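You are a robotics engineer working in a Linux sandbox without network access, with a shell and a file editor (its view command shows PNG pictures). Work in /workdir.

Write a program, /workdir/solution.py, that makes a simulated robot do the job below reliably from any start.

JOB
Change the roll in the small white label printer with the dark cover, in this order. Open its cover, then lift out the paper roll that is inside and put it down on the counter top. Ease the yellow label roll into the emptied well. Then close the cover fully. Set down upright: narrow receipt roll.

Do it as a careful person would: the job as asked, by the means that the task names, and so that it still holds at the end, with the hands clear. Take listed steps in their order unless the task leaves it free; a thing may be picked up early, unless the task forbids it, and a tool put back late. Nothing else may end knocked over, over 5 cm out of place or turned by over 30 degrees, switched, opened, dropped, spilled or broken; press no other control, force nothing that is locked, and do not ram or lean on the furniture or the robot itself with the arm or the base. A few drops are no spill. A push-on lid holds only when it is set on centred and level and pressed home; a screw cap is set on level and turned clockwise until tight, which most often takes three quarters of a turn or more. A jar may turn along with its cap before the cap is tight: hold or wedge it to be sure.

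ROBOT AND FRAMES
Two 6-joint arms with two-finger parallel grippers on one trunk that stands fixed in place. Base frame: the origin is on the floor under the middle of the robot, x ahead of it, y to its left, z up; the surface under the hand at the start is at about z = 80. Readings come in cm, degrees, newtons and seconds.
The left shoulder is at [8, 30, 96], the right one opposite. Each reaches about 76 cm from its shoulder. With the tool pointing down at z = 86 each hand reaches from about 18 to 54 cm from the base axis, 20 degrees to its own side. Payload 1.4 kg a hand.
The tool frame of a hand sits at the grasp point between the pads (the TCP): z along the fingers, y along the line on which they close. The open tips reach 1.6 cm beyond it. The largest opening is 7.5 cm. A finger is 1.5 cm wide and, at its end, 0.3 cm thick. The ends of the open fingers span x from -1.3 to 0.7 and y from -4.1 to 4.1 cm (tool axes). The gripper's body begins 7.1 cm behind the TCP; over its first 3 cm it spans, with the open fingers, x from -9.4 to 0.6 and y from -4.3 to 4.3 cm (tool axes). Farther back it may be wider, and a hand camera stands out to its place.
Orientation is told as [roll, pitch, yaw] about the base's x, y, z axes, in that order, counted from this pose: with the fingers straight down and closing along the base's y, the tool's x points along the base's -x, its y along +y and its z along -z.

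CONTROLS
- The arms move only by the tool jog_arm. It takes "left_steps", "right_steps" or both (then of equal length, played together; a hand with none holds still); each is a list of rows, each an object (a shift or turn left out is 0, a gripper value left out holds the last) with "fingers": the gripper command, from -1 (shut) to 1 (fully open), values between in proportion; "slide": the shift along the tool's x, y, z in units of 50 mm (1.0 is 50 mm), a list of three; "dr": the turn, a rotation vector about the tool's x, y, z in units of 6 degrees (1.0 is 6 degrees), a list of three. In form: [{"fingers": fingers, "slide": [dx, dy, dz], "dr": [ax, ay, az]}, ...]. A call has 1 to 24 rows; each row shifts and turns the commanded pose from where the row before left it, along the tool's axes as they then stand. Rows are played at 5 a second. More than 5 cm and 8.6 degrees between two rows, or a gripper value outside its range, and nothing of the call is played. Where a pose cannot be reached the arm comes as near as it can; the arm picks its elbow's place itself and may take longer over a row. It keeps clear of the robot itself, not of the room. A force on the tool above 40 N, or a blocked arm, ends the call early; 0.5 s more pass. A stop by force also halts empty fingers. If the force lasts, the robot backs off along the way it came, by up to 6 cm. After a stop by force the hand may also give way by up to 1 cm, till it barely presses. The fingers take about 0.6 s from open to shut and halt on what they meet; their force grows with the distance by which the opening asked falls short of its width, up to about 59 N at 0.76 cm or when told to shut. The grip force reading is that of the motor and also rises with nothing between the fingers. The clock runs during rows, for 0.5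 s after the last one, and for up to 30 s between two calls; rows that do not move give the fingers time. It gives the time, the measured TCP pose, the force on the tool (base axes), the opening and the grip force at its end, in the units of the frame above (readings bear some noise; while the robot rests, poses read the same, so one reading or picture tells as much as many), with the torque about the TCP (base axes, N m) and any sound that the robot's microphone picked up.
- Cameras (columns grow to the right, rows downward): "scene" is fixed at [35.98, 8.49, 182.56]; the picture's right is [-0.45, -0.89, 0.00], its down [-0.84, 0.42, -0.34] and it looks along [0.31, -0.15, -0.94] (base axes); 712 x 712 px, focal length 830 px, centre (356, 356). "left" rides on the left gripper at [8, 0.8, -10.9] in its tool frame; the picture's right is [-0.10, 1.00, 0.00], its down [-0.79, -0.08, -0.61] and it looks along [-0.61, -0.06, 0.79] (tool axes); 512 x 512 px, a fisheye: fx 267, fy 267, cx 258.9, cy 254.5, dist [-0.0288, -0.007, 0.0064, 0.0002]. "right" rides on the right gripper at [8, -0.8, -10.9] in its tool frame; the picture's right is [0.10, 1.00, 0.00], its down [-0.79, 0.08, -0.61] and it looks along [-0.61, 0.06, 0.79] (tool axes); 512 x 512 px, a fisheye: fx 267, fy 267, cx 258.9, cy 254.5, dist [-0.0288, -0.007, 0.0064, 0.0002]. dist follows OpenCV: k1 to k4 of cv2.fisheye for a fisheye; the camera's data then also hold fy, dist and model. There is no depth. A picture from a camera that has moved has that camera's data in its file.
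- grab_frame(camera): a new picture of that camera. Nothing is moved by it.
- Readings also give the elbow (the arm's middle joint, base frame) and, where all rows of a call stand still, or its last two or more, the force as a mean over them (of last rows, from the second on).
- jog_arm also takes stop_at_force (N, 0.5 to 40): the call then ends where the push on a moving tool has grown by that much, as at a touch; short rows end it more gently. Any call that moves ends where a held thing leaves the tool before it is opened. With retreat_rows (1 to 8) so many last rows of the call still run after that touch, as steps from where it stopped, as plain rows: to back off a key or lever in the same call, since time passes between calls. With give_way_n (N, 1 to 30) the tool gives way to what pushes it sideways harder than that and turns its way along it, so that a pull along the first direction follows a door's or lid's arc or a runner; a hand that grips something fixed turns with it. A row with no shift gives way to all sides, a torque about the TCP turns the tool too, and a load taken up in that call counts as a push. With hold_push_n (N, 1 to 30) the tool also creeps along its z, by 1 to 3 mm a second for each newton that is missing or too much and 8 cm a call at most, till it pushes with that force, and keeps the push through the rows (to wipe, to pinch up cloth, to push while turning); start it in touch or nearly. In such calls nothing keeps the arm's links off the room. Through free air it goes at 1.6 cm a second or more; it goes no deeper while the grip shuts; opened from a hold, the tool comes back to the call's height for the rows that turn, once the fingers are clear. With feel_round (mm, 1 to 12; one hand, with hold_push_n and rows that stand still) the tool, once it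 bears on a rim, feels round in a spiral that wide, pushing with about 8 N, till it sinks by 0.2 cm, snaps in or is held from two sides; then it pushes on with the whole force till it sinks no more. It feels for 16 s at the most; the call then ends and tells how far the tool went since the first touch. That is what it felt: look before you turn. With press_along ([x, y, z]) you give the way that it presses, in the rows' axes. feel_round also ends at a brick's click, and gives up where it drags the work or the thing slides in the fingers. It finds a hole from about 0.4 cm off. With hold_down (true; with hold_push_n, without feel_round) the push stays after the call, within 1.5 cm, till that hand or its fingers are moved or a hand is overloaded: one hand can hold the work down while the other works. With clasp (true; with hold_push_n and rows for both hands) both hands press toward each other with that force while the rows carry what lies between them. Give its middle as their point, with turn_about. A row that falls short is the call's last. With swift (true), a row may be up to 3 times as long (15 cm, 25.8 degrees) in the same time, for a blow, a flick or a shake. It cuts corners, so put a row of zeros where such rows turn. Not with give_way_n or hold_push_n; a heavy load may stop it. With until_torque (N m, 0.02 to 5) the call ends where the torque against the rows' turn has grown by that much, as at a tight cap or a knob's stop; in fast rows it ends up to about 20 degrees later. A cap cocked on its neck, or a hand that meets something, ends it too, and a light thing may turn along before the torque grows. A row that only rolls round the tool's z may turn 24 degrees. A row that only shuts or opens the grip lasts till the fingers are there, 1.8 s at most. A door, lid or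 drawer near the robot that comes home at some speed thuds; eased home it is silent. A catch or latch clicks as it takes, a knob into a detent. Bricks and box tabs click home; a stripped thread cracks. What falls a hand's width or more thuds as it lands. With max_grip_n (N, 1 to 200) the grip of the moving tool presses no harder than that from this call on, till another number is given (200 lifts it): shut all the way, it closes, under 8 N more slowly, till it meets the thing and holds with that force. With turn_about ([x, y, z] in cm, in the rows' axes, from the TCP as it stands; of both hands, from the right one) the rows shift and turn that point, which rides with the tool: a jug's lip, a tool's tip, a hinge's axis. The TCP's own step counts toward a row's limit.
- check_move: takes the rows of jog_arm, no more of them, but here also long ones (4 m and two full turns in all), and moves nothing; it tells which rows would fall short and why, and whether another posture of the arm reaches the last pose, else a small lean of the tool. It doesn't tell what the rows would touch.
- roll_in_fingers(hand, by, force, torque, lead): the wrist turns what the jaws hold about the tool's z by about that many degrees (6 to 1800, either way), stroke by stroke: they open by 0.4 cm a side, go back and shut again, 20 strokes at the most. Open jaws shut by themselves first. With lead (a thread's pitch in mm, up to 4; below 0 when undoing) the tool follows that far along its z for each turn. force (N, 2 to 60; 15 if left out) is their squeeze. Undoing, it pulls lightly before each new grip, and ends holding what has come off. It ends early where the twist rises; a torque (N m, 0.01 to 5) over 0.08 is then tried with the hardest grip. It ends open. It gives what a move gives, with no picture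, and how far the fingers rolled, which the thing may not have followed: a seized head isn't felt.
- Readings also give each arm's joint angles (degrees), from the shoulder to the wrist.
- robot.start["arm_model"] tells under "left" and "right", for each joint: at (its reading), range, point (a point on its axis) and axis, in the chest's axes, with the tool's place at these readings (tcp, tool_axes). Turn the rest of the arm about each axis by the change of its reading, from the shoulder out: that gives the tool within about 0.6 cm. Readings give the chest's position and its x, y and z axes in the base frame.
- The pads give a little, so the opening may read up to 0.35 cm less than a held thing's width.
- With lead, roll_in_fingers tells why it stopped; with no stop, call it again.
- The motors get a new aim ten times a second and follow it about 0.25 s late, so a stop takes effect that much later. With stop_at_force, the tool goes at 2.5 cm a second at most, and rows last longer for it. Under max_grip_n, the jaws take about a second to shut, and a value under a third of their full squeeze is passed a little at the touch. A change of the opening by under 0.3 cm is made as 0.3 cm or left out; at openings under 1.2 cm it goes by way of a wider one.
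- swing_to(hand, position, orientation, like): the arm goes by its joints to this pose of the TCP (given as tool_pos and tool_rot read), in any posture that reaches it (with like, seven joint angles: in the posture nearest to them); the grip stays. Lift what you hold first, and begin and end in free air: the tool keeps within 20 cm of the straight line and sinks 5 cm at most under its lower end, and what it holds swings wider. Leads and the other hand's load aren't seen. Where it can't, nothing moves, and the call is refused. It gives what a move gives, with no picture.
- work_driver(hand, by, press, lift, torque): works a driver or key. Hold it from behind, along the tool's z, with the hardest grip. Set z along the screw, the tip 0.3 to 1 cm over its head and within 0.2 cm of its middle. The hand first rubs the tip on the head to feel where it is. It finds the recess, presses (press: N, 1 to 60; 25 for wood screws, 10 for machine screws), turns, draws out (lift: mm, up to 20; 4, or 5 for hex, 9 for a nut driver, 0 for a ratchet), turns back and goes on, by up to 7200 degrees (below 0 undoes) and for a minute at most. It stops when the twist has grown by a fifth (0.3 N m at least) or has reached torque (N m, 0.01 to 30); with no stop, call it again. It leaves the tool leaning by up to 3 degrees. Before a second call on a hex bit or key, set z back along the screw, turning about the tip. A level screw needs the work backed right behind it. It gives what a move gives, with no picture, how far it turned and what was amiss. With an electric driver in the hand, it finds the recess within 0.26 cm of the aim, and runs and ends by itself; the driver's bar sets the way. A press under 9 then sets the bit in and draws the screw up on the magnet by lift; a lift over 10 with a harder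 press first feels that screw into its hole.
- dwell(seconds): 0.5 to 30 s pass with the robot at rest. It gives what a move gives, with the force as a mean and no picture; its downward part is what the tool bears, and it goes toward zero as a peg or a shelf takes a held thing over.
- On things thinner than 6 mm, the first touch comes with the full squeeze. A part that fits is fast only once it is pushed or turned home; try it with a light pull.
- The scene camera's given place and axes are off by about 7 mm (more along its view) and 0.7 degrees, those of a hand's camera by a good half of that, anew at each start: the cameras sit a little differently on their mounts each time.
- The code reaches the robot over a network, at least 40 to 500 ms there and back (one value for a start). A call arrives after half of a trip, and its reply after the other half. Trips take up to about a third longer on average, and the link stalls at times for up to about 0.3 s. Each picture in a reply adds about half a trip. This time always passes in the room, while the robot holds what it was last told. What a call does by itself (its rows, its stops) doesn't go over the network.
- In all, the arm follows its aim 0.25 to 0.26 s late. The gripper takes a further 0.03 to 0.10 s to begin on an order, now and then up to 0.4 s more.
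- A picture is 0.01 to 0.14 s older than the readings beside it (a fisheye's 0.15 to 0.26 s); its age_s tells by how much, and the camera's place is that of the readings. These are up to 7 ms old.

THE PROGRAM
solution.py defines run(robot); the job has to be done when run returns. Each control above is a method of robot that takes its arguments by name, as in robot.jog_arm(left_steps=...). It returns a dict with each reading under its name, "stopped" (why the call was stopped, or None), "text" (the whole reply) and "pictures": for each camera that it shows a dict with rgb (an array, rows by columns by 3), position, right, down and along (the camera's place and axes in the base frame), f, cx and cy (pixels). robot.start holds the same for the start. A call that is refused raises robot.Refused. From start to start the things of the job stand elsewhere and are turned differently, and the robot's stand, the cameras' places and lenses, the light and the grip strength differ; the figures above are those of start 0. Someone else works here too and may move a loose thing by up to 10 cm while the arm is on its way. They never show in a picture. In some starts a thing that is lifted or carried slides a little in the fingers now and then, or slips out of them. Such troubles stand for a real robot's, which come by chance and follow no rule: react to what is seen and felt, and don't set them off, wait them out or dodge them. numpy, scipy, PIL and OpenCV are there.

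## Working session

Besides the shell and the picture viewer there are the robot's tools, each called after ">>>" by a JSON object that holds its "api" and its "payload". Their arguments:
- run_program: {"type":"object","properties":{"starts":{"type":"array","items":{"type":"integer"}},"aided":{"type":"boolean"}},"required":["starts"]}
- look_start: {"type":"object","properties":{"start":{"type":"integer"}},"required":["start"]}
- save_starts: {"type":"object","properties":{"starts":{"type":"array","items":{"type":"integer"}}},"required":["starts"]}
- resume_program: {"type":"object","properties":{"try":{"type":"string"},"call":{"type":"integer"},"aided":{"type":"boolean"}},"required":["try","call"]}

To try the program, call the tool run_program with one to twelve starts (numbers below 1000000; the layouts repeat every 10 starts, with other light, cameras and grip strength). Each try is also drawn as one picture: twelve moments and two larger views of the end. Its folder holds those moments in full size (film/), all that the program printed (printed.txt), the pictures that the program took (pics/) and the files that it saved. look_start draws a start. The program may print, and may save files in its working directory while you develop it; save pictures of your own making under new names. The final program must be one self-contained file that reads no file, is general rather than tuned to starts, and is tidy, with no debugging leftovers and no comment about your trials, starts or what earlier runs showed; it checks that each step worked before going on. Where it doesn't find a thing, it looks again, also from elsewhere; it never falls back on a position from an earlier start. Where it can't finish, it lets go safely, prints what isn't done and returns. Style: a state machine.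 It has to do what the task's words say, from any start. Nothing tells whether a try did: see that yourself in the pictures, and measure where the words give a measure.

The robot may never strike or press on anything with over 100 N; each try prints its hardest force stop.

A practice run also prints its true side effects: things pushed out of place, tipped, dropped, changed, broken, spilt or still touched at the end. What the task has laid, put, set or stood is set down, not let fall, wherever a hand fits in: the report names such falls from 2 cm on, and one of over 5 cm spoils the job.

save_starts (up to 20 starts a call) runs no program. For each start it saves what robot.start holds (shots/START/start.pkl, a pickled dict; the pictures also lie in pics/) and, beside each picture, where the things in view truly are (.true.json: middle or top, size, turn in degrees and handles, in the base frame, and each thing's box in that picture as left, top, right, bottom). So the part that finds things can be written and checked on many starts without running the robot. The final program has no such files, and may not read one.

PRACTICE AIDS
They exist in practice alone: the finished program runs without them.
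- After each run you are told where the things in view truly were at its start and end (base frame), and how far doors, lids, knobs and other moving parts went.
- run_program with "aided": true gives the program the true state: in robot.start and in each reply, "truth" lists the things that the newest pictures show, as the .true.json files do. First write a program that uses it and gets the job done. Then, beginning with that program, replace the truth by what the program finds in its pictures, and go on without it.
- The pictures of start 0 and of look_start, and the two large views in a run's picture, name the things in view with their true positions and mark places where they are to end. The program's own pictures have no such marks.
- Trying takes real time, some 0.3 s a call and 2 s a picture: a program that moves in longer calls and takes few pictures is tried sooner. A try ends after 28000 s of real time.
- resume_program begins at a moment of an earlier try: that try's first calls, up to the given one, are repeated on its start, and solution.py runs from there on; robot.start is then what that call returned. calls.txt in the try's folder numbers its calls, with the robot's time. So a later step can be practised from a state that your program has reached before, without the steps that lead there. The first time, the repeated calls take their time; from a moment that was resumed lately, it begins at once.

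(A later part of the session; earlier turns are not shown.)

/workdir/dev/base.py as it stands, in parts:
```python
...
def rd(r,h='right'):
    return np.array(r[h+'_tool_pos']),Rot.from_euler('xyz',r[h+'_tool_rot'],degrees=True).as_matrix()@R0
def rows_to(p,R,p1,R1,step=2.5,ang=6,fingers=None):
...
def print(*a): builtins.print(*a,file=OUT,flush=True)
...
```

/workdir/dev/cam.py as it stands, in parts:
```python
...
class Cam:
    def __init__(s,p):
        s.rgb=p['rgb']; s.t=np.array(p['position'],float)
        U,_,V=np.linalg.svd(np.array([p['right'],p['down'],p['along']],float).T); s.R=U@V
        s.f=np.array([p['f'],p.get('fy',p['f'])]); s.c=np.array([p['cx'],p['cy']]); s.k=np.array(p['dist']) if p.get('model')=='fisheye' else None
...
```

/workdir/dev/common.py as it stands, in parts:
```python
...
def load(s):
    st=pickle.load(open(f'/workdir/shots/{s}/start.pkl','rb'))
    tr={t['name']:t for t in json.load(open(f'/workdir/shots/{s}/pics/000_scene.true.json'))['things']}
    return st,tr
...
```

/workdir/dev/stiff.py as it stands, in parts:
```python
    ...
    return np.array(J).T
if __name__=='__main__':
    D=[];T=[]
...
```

```bash
cd /workdir/dev; cat > geo.py <<'E'
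import copy
import itertools

import cv2
import numpy as np
from scipy.spatial.transform import Rotation

X, Y, Z = np.eye(3)
TOOL_DOWN = np.diag([-1.0, 1.0, -1.0])


def unit(v):
    return v / (np.linalg.norm(v, axis=-1, keepdims=True) + 1e-12)


def turn(vector):
    """Rotation matrix of a rotation vector in degrees."""
    return cv2.Rodrigues(np.radians(np.asarray(vector, float)))[0]


def turn_of(matrix):
    """Rotation vector, in degrees, of a rotation matrix."""
    return Rotation.from_matrix(matrix).as_rotvec(degrees=True)


def aim(tilt, yaw=0.0, spin=0.0):
    """Tool axes: tilt 0 points down and 90 ahead; spin rolls about the fingers."""
    return turn(Z * yaw) @ turn(-Y * tilt) @ TOOL_DOWN @ turn(Z * spin)


class Frame:
    """A rigid placement: origin p and axes R."""

    def __init__(self, p=(0, 0, 0), R=np.eye(3)):
        self.p, self.R = np.array(p, float), R

    def __call__(self, points):
        return np.asarray(points, float) @ self.R.T + self.p

    def __matmul__(self, other):
        return Frame(self(other.p), self.R @ other.R)

    @property
    def inverse(self):
        return Frame(-self.p @ self.R, self.R.T)

    def nudged(self, x):
        """Shifted by x[:3] and turned about its origin by x[3:], in the outer axes."""
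        return Frame(self.p + x[:3], turn(x[3:6]) @ self.R)

    def edges(self, edges):
        """Carries edge samples (point, tangent, way to the brighter side) out of this frame."""
        out = edges @ self.R.T
        out[:, 0] += self.p
        return out


class View:
    """A picture and its lens. Points are in the camera's axes (right, down, along)."""

    def __init__(self, picture):
        self.rgb = picture["rgb"]
        u, _, vt = np.linalg.svd(np.array([picture[k] for k in ("right", "down", "along")], float).T)
        self.frame = Frame(picture["position"], u @ vt)
        self.focal = np.array([picture["f"], picture.get("fy", picture["f"])], float)
        self.centre = np.array([picture["cx"], picture["cy"]], float)
        self.dist = picture["dist"] if picture.get("model") == "fisheye" else None
        self.free = np.ones(self.rgb.shape[:2], np.uint8)
        self.free[[0, -1]] = self.free[:, [0, -1]] = 0

    def _spread(self, angle):
        a2, k = angle * angle, self.dist
        return 1 + a2 * (k[0] + a2 * (k[1] + a2 * (k[2] + a2 * k[3])))

    def project(self, points):
        if self.dist is None:
            return points[..., :2] / points[..., 2:] * self.focal + self.centre
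        radius = np.hypot(points[..., 0], points[..., 1]) + 1e-9
        angle = np.arctan2(radius, points[..., 2])
        return points[..., :2] * (angle * self._spread(angle) / radius)[..., None] * self.focal + self.centre

    def ray(self, pixels):
        flat = (np.asarray(pixels, float) - self.centre) / self.focal
        if self.dist is None:
            return unit(np.concatenate([flat, np.ones_like(flat[..., :1])], -1))
        angle = bent = np.linalg.norm(flat, axis=-1, keepdims=True)
        for _ in range(8):
            angle = bent / self._spread(angle)
        return np.concatenate([unit(flat) * np.sin(angle), np.cos(angle)], -1)

    def slopes(self, weights, blur=1.0):
        """Gradient picture of a mix of the colour channels."""
        grey = cv2.GaussianBlur(self.rgb.astype("f4") @ np.array(weights, "f4"), (0, 0), blur)
        return np.dstack([cv2.Sobel(grey, cv2.CV_32F, 1, 0), cv2.Sobel(grey, cv2.CV_32F, 0, 1)]) / 8

    def shows(self, pixels):
        return sample(self.free, pixels, cv2.INTER_NEAREST) > 0


def sample(image, pixels, method=cv2.INTER_LINEAR):
    """Values of an image at pixels of any shape (..., 2); zero outside it."""
    shape = pixels.shape[:-1]
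    grid = pixels.reshape(-1, shape[-1], 2).astype("f4")
    parts = [cv2.remap(image, grid[i:i + 30000], None, method) for i in range(0, len(grid), 30000)]
    return np.concatenate(parts).reshape(shape + image.shape[2:])


def line(a, b, brighter, count):
    """Edge samples along a straight edge."""
    a, b = np.array(a, float), np.array(b, float)
    share = (np.arange(count)[:, None] + 0.5) / count
    return np.stack(np.broadcast_arrays(a + share * (b - a), unit(b - a), np.array(brighter, float)), 1)


def rectangle(lo, hi, outward, counts):
    """Edge samples round a flat rectangle; outward is +1 where its surroundings are brighter."""
    lo, hi = np.array(lo, float), np.array(hi, float)
    i, j = np.flatnonzero(hi != lo)
    out = []
    for along, across, count in ((i, j, counts[0]), (j, i, counts[1])):
        step, side = np.eye(3)[along] * (hi - lo), np.eye(3)[across]
        out += [line(lo, lo + step, -outward * side, count), line(hi - step, hi, outward * side, count)]
    return np.concatenate(out)


def box_outline(box, radius, eye, outward, spacing=1.0):
    """Edge samples on the silhouette of a box with rounded edges, as seen from eye."""
    inner = np.array(box, float) + [[radius], [-radius]]
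    facing = np.array([eye < inner[0] - radius, eye > inner[1] + radius])
    out = [np.zeros((0, 3, 3))]
    for along, a, b in itertools.product(range(3), (0, 1), (0, 1)):
        i, j = (along + 1) % 3, (along + 2) % 3
        if facing[a, i] != facing[b, j]:
            ends = inner.copy()
            ends[:, i], ends[:, j] = inner[a, i], inner[b, j]
            normal = unit(np.cross(np.eye(3)[along], ends[0] - eye))
            normal *= np.sign(normal[i] * (a - 0.5) + normal[j] * (b - 0.5))
            count = int(np.ceil((box[1][along] - box[0][along]) / spacing))
            out.append(line(*(ends + radius * normal), outward * normal, count))
    return np.concatenate(out)


def behind(box, eye, points, margin=0.0):
    """Which points a box, grown by margin, hides from eye."""
    way = points - eye + 1e-9
    a, b = (np.array(box[0]) - margin - eye) / way, (np.array(box[1]) + margin - eye) / way
    enter, leave = np.minimum(a, b).max(1), np.maximum(a, b).min(1)
    return (enter < leave) & (leave > 0) & (enter < 1)


def edge_pixels(view, edges):
    """Pixels of edge samples and their unit normals toward the brighter side."""
    points = edges[:, 0]
    pixels = view.project(points)
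    normals = unit(view.project(points + 0.01 * edges[:, 1]) - pixels)[:, ::-1] * [-1, 1]
    side = ((view.project(points + 0.01 * edges[:, 2]) - pixels) * normals).sum(1)
    return pixels, normals * np.sign(side)[:, None]


def seek_edges(slopes, pixels, normals, reach, least=2.0):
    """Offsets along the normals to the likeliest dark-to-bright step, and where one was found."""
    steps = np.arange(-reach - 0.5, reach + 0.51, 0.5)
    tangents = (normals[:, ::-1] * [-1, 1])[:, None]
    track = pixels[:, None] + steps[:, None] * normals[:, None]
    values = sum(sample(slopes, track + k * tangents, cv2.INTER_CUBIC) for k in (-1, 0, 1)) / 3
    rise, askew = (values * normals[:, None]).sum(-1), np.abs((values * tangents).sum(-1))
    mid = rise[:, 1:-1]
    peak = (mid >= rise[:, :-2]) & (mid > rise[:, 2:]) & (mid > least) & (mid > 1.5 * askew[:, 1:-1])
    merit = np.where(peak, np.sqrt(np.abs(mid)) * np.exp(-0.5 * (steps[1:-1] / reach) ** 2), 0)
    rows, best = np.arange(len(pixels)), merit.argmax(1)
    before, at, after = (rise[rows, best + k] for k in range(3))
    found = merit[rows, best] > 0
    offsets = steps[best + 1] + 0.25 * (before - after) / np.minimum(before - 2 * at + after, -1e-6)
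    return np.where(found, offsets, 0), found


def visible_outline(view, outline, frame):
    """The edge samples of a thing placed by frame that the picture can show, in the thing's axes."""
    edges = outline(frame.inverse.p)
    return edges[view.shows(view.project(frame(edges[:, 0])))] if len(edges) else edges


def fit_outline(view, slopes, outline, place, x, sigma, reaches, least=2.0):
    """Moves a thing until its outline lies on the picture's edges.

    outline(eye) gives its edge samples, place(x) its frame in the camera's axes; x is expected within
    sigma of zero. Returns x, the share of samples that lie on an edge, and the number of those."""
    x, sigma = np.array(x, float), np.array(sigma, float)
    for reach in reaches:
        edges = visible_outline(view, outline, place(x))
        if len(edges) < 8:
            return x, 0.0, 0
        pixels, normals = edge_pixels(view, place(x).edges(edges))
        offsets, found = seek_edges(slopes, pixels, normals, reach, least)
        moves = [view.project(place(x + d)(edges[:, 0])) - pixels for d in np.diag(sigma * 0.01)]
        jacobian = (np.array(moves) * normals).sum(-1).T * 100
        step = np.zeros(len(x))
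        for scale in (1.0, 0.5, 0.3, 0.25, 0.25):
            misses = offsets - jacobian @ step
            weights = found / (1 + (misses / (scale * reach)) ** 2) ** 2
            normal = jacobian.T @ (jacobian * weights[:, None]) + np.eye(len(x))
            step = np.linalg.solve(normal, jacobian.T @ (weights * offsets) - x / sigma)
        x += step * sigma
    on_edge = found & (np.abs(offsets - jacobian @ step) < 1.0)
    return x, on_edge.mean(), on_edge.sum()


def edge_support(view, slopes, edges, turns, full=6.0):
    """How well edge samples (camera axes) meet the picture's edges under each turn about the camera."""
    _, normals = edge_pixels(view, edges)
    pixels = view.project(np.einsum("kij,nj->kni", turns, edges[:, 0]))
    values = sample(slopes * view.free[..., None], pixels)
    rise, size = (values * normals).sum(-1), np.linalg.norm(values, axis=-1)
    return (np.clip(rise / full, 0, 1) * (rise / (size + 1e-6)) ** 4).mean(1)


def gripper_mask(view, mount, width):
    """Clears from view.free what the gripper and the rim of the fisheye hide."""
    to_camera = mount.inverse
    half = width / 2
    parts = [list(itertools.product((-9.5, 0.9), (-5.2, 5.2), (-6.6, -12.0)))]
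    for side in (-1, 1):
        ribs = ((-1.4, 0.3, 1.65), (-2.9, 0.8, -1.0), (-5.3, 2.3, -4.8), (-6.0, 2.6, -7.0))
        parts.append([(x, side * (half + y), z) for far, thick, z in ribs for x in (far, 0.75) for y in (0, thick)])
    hidden = np.zeros_like(view.free)
    for part in parts:
        cv2.fillConvexPoly(hidden, cv2.convexHull(view.project(to_camera(part)).astype("i4")), 1)
    view.free[cv2.dilate(hidden, np.ones((9, 9), np.uint8)) > 0] = 0
    rows, columns = np.indices(hidden.shape)
    view.free[np.hypot(columns - view.centre[0], rows - view.centre[1]) > 1.04 * view.focal[0]] = 0


def finger_outline(width):
    """Edge samples of both fingers in the tool's axes."""
    out = []
    for side in (-1, 1):
        def at(x, y, z):
            return np.array([x, side * (width / 2 + y), z])
        out += [line(at(0.7, 0.325, 1.3), at(0.7, 0.73, -1.0), side * Y, 10),
                line(at(0.7, 1.03, -1.8), at(0.79, 2.18, -4.8), side * Y, 14),
                line(at(-1.26, 0.09, 1.2), at(-2.8, 0.09, -1.0), -side * Y, 8),
                line(at(-2.8, 0.09, -1.0), at(-3.91, 0.09, -2.8), -side * Y, 8),
                line(at(0.7, 0.13, 1.55), at(0.7, 0.17, 1.55), (0.6, 0, 0.8), 3)]
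    return np.concatenate(out)


def tool_reading(reply, hand):
    axes = Rotation.from_euler("xyz", reply[hand + "_tool_rot"], degrees=True).as_matrix() @ TOOL_DOWN
    return Frame(reply[hand + "_tool_pos"], axes)
E
cat > data.py <<'E'
import os; os.environ['OMP_NUM_THREADS']=os.environ['OPENBLAS_NUM_THREADS']='1'
from geo import *
import pickle,glob,json
from PIL import Image
np.set_printoptions(precision=2,suppress=True,linewidth=200)
MO=pickle.load(open('mounts.pkl','rb'))
RC=np.array([[0.097,0.995,0],[-0.787,0.077,-0.612],[-0.609,0.06,0.79]]).T
U,_,V=np.linalg.svd(RC);NOM=Frame((8,-.8,-10.9),U@V)
def mount(s): return NOM.nudged(np.r_[MO[s][:3],np.degrees(MO[s][3:])])
def shots(pat='0*'):
    out=[]
    for f in sorted(glob.glob(f'../runs/{pat}/log.pkl')):
        s=int(f.split('start')[1].split('/')[0]); L=pickle.load(open(f,'rb'))
        for i,e in enumerate(L):
            if len(e)==2:
                if i<5: continue
                j,g=e;tag=str(i)
            elif e[0]=='snap' and e[1]=='right': j,g,tag=e[3],e[4],str(e[2])
            else: continue
            T={t['name']:t for t in g['truth']}
            if 'label printer' not in T: continue
            c=np.array(T['label printer']['centre']);yaw=T['label printer']['yaw']+90
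            P=Frame(c+[0,0,5.5],turn(Z*yaw))@Frame((0,4.45,0))
            v=View(g['pictures']['right']); m=mount(s); gripper_mask(v,m,j['right_gripper_width'])
            out.append(dict(run=f[8:11],s=s,tag=tag,v=v,tool=tool_reading(j,'right'),m=m,P=P,lid=T.get('label printer lid',{}).get('now',0),T=T,j=j))
    return out
def paint(v,sets,S=1.5,mask=True):
    im=(255*(v.rgb/255.)**.7)
    if mask: im=im*np.where(v.free,1,.6)[...,None]
    im=cv2.resize(im.astype('u1'),None,fx=S,fy=S,interpolation=cv2.INTER_CUBIC)
    for e,col in sets:
        if len(e)==0: continue
        for p in v.project(e[:,0] if e.ndim==3 else e): cv2.circle(im,tuple(np.round(((p+.5)*S-.5)*16).astype(int).tolist()),16,col,-1,cv2.LINE_AA,4)
    return im[::-1,::-1].copy() if v.dist is not None else im
def sheet(ims,nc,f='/tmp/a.png'):
    h,w=ims[0].shape[:2];nr=-(-len(ims)//nc);o=np.zeros((nr*h,nc*w,3),'u1')
    for i,m in enumerate(ims): o[i//nc*h:i//nc*h+h,i%nc*w:i%nc*w+w]=m
    Image.fromarray(o).save(f)
E
cat > pm.py <<'E'
from data import *
par=dict(px0=-8.2,px1=8.2,py0=-14.65,py1=-7.0,pz=.05,dx0=-3.3,dx1=-1.5,dy0=-13.8,dy1=-7.9,dz=.15,band=-9.4,bandx=-9.0,foot=-10.8,sy0=-5,sy1=4.5,sz0=-8.3,sz1=-7.8,
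  lx0=-5.55,lx1=5.55,ly=5.55,lz0=.2,lz1=1.2,tx0=-8.3,tx1=-4.9,ty=3.5,tz0=2.7,tz1=3.5,well=4.35,br=.45,by=0.)
def lidf(a): return Frame((5.6,0,.7),turn(Y*a))@Frame((-5.6,0,-.7))
def parts(p,eye,a):
    p=type('o',(),p); E={}
    body=np.array([(-9,-15.45+p.by,-11),(9,6.55+p.by,0)])
    if eye[2]>1:
        E['panel']=rectangle((p.px0,p.py0,p.pz),(p.px1,p.py1,p.pz),1,(16,10))
        E['disp']=rectangle((p.dx0,p.dy0,p.dz),(p.dx1,p.dy1,p.dz),-1,(3,8))
    if eye[0]<-10:
        E['band']=np.concatenate([line((p.bandx,-14.8,p.band),(p.bandx,5.9,p.band),Z,24),line((p.bandx,-14.8,p.foot),(p.bandx,5.9,p.foot),-Z,12)])
        E['slot']=rectangle((-9,p.sy0,p.sz0),(-9,p.sy1,p.sz1),1,(10,1))
    E['body']=box_outline(body,p.br,eye,-1,1.01)
    L=lidf(a);le=L.inverse(eye)
    plate=np.array([(p.lx0,-p.ly,p.lz0),(p.lx1,p.ly,p.lz1)]);tab=np.array([(p.tx0,-p.ty,p.tz0),(p.tx1,p.ty,p.tz1)])
    E['plate']=L.edges(box_outline(plate,.15,le,1,1.0))
    E['tab']=L.edges(box_outline(tab,.3,le,1,.65))
    if a>20 and eye[2]>1: E['well']=rectangle((-p.well,-p.well,0),(p.well,p.well,0),1,(9,9))
    riser=np.array([(-5.5,-3.5,1.2),(-4.9,3.5,2.7)]);key=np.array([(-7.25,-12.55,0),(-5.15,-9.15,1)]);sw=np.array([(3.7,-13.45,0),(7.3,-11.25,.9)])
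    vis={}
    for k,e in E.items():
        q=e[:,0];ql=L.inverse(q);h=np.zeros(len(q),bool)
        for n,b in(('plate',plate),('tab',tab)):
            if n!=k: h|=behind(b,le,ql,.15)
        h|=behind(riser,le,ql,.15)|behind(key,eye,q,.15)|behind(sw,eye,q,.15)
        if k in('plate','tab'): h|=behind(body,eye,q,-.05)
        if k=='body': h|=(q[:,2]<-9)|(q[:,0]>8)
        vis[k]=~h
    return E,vis
def outline(p,a):
    def f(eye):
        E,vis=parts(p,eye,a);return np.concatenate([E[k][vis[k]] for k in E])
    return f
def track(d,p):
    v=d['v'];G=v.slopes((.3,.4,.3));G2=v.slopes((.3,.4,.3),2.)
    place=lambda x:(d['tool'].nudged(x)@d['m']).inverse@d['P']
    o=outline(p,d['lid']);e=visible_outline(v,o,place(np.zeros(6)))
    if len(e)<30: return np.zeros(6),0,0
    g=np.arange(-7,7.1,.5);rv=np.array([(a,b,c) for a in g for b in g for c in(-3,0,3)]);Ts=Rotation.from_rotvec(rv,degrees=True).as_matrix()
    sc=edge_support(v,G2,place(np.zeros(6)).edges(e),Ts,4);k=sc.argmax()
    cam=d['tool']@d['m'];t2=Frame(cam.p,cam.R@Ts[k].T)@d['m'].inverse
    x=np.r_[t2.p-d['tool'].p,turn_of(t2.R@d['tool'].R.T)]
    return fit_outline(v,G,o,place,x,[1.5]*3+[3]*3,(10,8,6,4,3,2,2))
if __name__=='__main__':
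    D=shots('005*');ims=[]
    for d in D:
        x,sh,n=track(d,par);print(d['s'],d['tag'],x,round(sh,2),n)
        F=(d['tool'].nudged(x)@d['m']).inverse@d['P']
        if d['s']==4 and d['tag'] in('5','6','9','11'): ims.append(paint(d['v'],[(F.edges(visible_outline(d['v'],outline(par,0),F)),(255,0,0))],2))
    sheet(ims,2)
E
time python pm.py
```

```text
1 5 [-0.26 -0.6  -0.88  1.98  6.04 -3.99] 0.6 162
1 6 [-0.24 -0.16 -0.7   2.67  6.71 -3.61] 0.65 159
1 7 [-0.89  0.26 -0.71  4.01  7.76 -3.86] 0.64 155
1 8 [-0.62 -0.66 -0.    0.59  4.41 -3.17] 0.63 131
1 9 [-1.11 -0.68 -1.09  2.05  6.1  -2.37] 0.47 96
1 10 [-0.69 -0.61 -2.14  2.51  3.97 -2.89] 0.59 96
1 11 [ 0.59 -0.45 -2.19  3.06  4.44 -2.38] 0.58 89
1 12 [ 0.61 -0.41 -1.55  3.62  6.09 -2.12] 0.59 117
1 13 [ 0.59 -0.07 -1.42  4.19  6.77 -2.76] 0.63 157
1 14 [-0.23 -0.44 -1.77  2.52  3.9  -2.52] 0.78 149
4 5 [-0.85  0.83  1.68 -0.8  -3.19  1.04] 0.56 149
4 6 [-0.77  0.38  1.59  0.11 -4.77  0.92] 0.65 152
4 7 [-1.31 -0.05  2.14 -1.53 -3.95  0.51] 0.58 126
4 8 [-1.93  1.37  2.36  1.33 -1.82  1.09] 0.62 131
4 9 [ 0.21  1.28  2.03  1.35 -2.66 -2.05] 0.34 71
4 10 [-0.41  0.65  1.38  0.87 -7.37  1.73] 0.47 84
4 11 [-0.96 -0.22  1.41  0.86 -6.8   1.13] 0.41 67
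4 12 [ 1.39 -0.01 -0.05 -1.35  1.42 -0.57] 0.43 77
4 13 [-1.14  0.19  1.76 -0.97 -4.43  0.12] 0.7 158
4 14 [-1.43  0.43  1.5  -0.3  -5.21  1.1 ] 0.8 132
5 5 [-0.6  -0.4  -0.03 -0.67  1.34 -0.13] 0.56 149
5 6 [-0.37 -0.18  0.37  0.22  2.6  -0.74] 0.67 165
5 7 [-1.07  0.08  0.25  0.55  2.39 -1.2 ] 0.59 127
5 8 [-1.05 -0.16  0.98 -0.18  2.09 -0.19] 0.62 130
5 9 [-1.5  -0.28  0.08 -0.56  2.09 -1.05] 0.4 85
5 10 [-1.33 -0.05 -0.78 -0.63 -0.43 -2.11] 0.53 69
5 11 [-0.57 -0.23 -0.61  0.06  1.34 -0.87] 0.56 88
5 12 [-0.45  0.03 -0.25  0.22  1.95 -0.8 ] 0.61 116
5 13 [-0.05 -0.05 -0.18  0.54  2.7  -1.14] 0.65 165
5 14 [-0.54 -0.17 -0.58 -0.34  0.19 -0.22] 0.73 134
real	0m5.766s
user	0m5.388s
sys	0m0.324s
```

View /tmp/a.png

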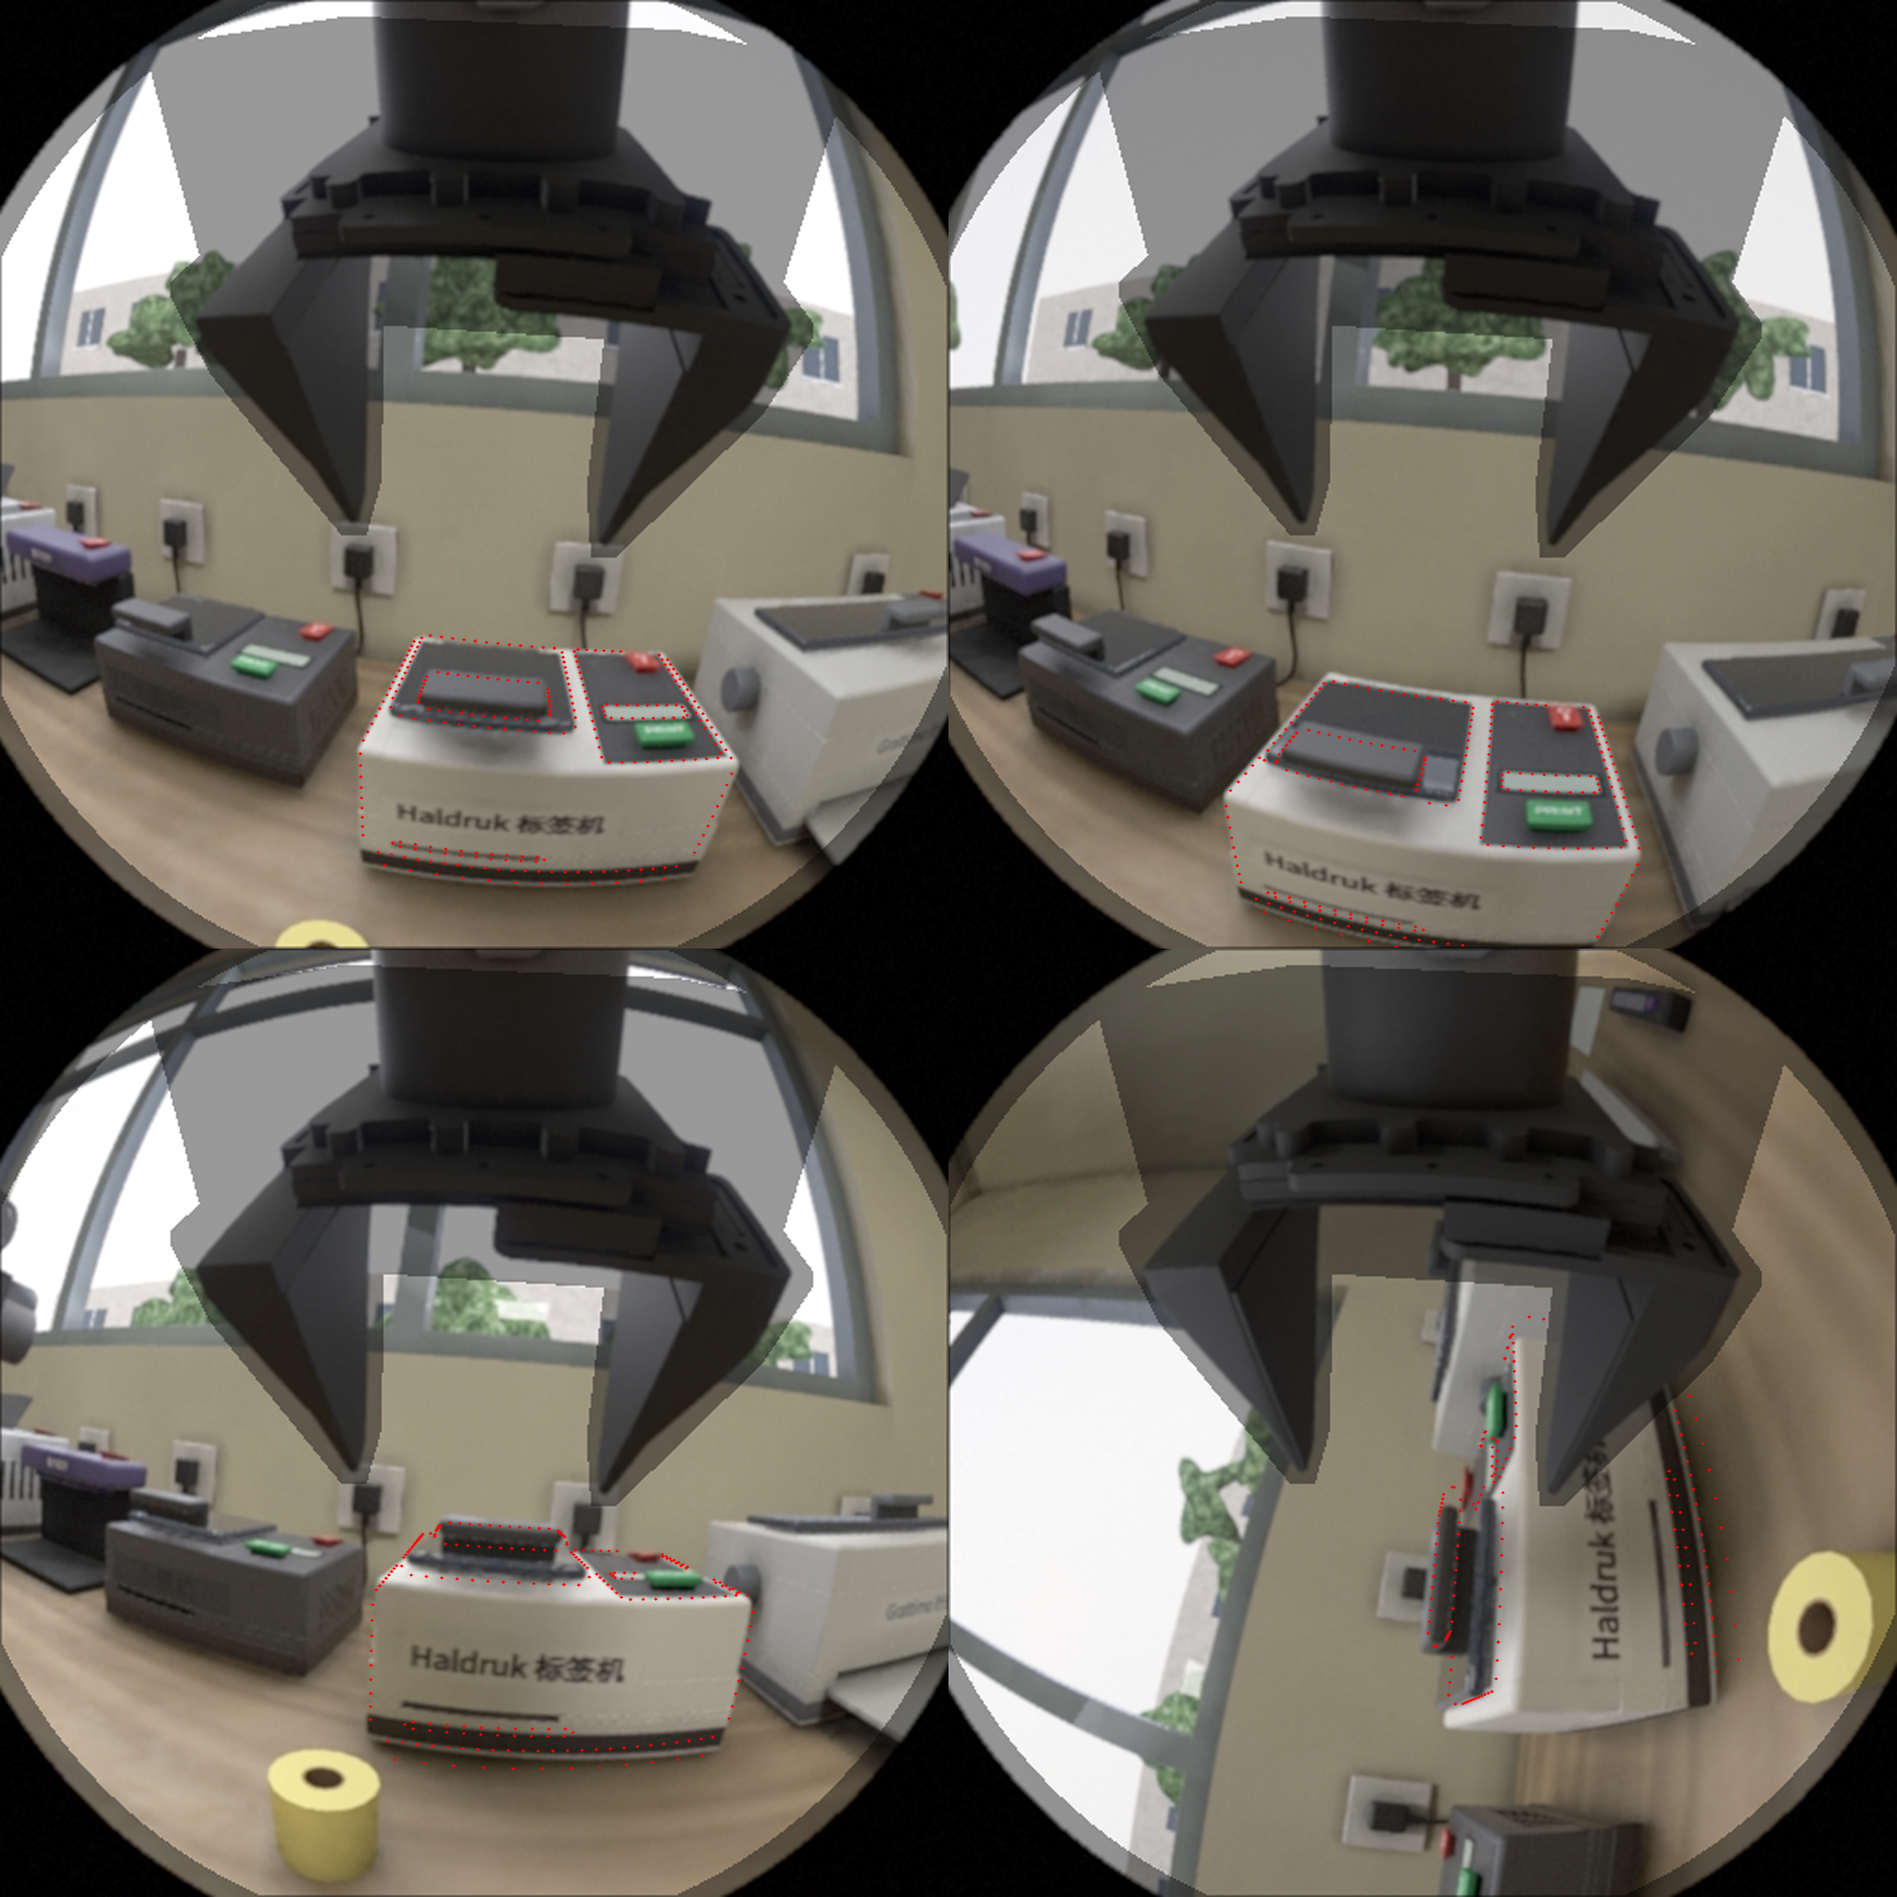

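```bash
cd /workdir/dev; cat > t1.py <<'E'
from pm import *
import pm
def outline2(p,a):
    def f(eye):
        E,vis=parts(p,eye,a);return np.concatenate([E[k][vis[k]] for k in E if k not in('band','slot')])
    return f
pm.outline=outline2
D=shots('005*');ims=[]
for d in D:
    if (d['s'],d['tag']) in((1,'5'),(5,'5'),(5,'7'),(4,'8'),(5,'12'),(5,'9')):
        x,sh,n=track(d,par);print(x,sh)
        F=(d['tool'].nudged(x)@d['m']).inverse@d['P']
        y=8-(np.arange(1000)+.5)/40;z=1-(np.arange(520)+.5)/40
        P=np.stack(np.broadcast_arrays(-9,y[None],z[:,None]),-1)
        im=sample(d['v'].rgb,d['v'].project(F(P)),cv2.INTER_CUBIC).copy()
        for k in range(0,-12,-1): cv2.line(im,(0,(1-k)*40),(60,(1-k)*40),(255,0,0));cv2.line(im,(500,(1-k)*40),(560,(1-k)*40),(255,0,0));cv2.putText(im,str(k),(0,(1-k)*40),0,.5,(255,0,0))
        for k in range(8,-17,-1): cv2.line(im,((8-k)*40,280),((8-k)*40,310),(0,0,255));cv2.putText(im,str(k),((8-k)*40,280),0,.5,(0,0,255))
        ims.append(im)
sheet(ims,2)
E
python t1.py
```

```text
[-0.03 -0.54 -1.42  1.63  4.39 -3.83] 0.7745098039215687
[-1.33  0.89  1.65  1.69 -2.94  1.68] 0.58
[-0.3  -0.27 -0.37 -0.51  0.54 -0.91] 0.7990196078431373
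[-0.16  0.1  -0.45  0.64  1.56 -1.19] 0.6962025316455697
[ 0.04 -0.51 -0.15  0.46  1.75 -0.63] 0.5302013422818792
[-0.1  -0.03 -0.6  -0.11  1.17 -0.58] 0.6194029850746269
```

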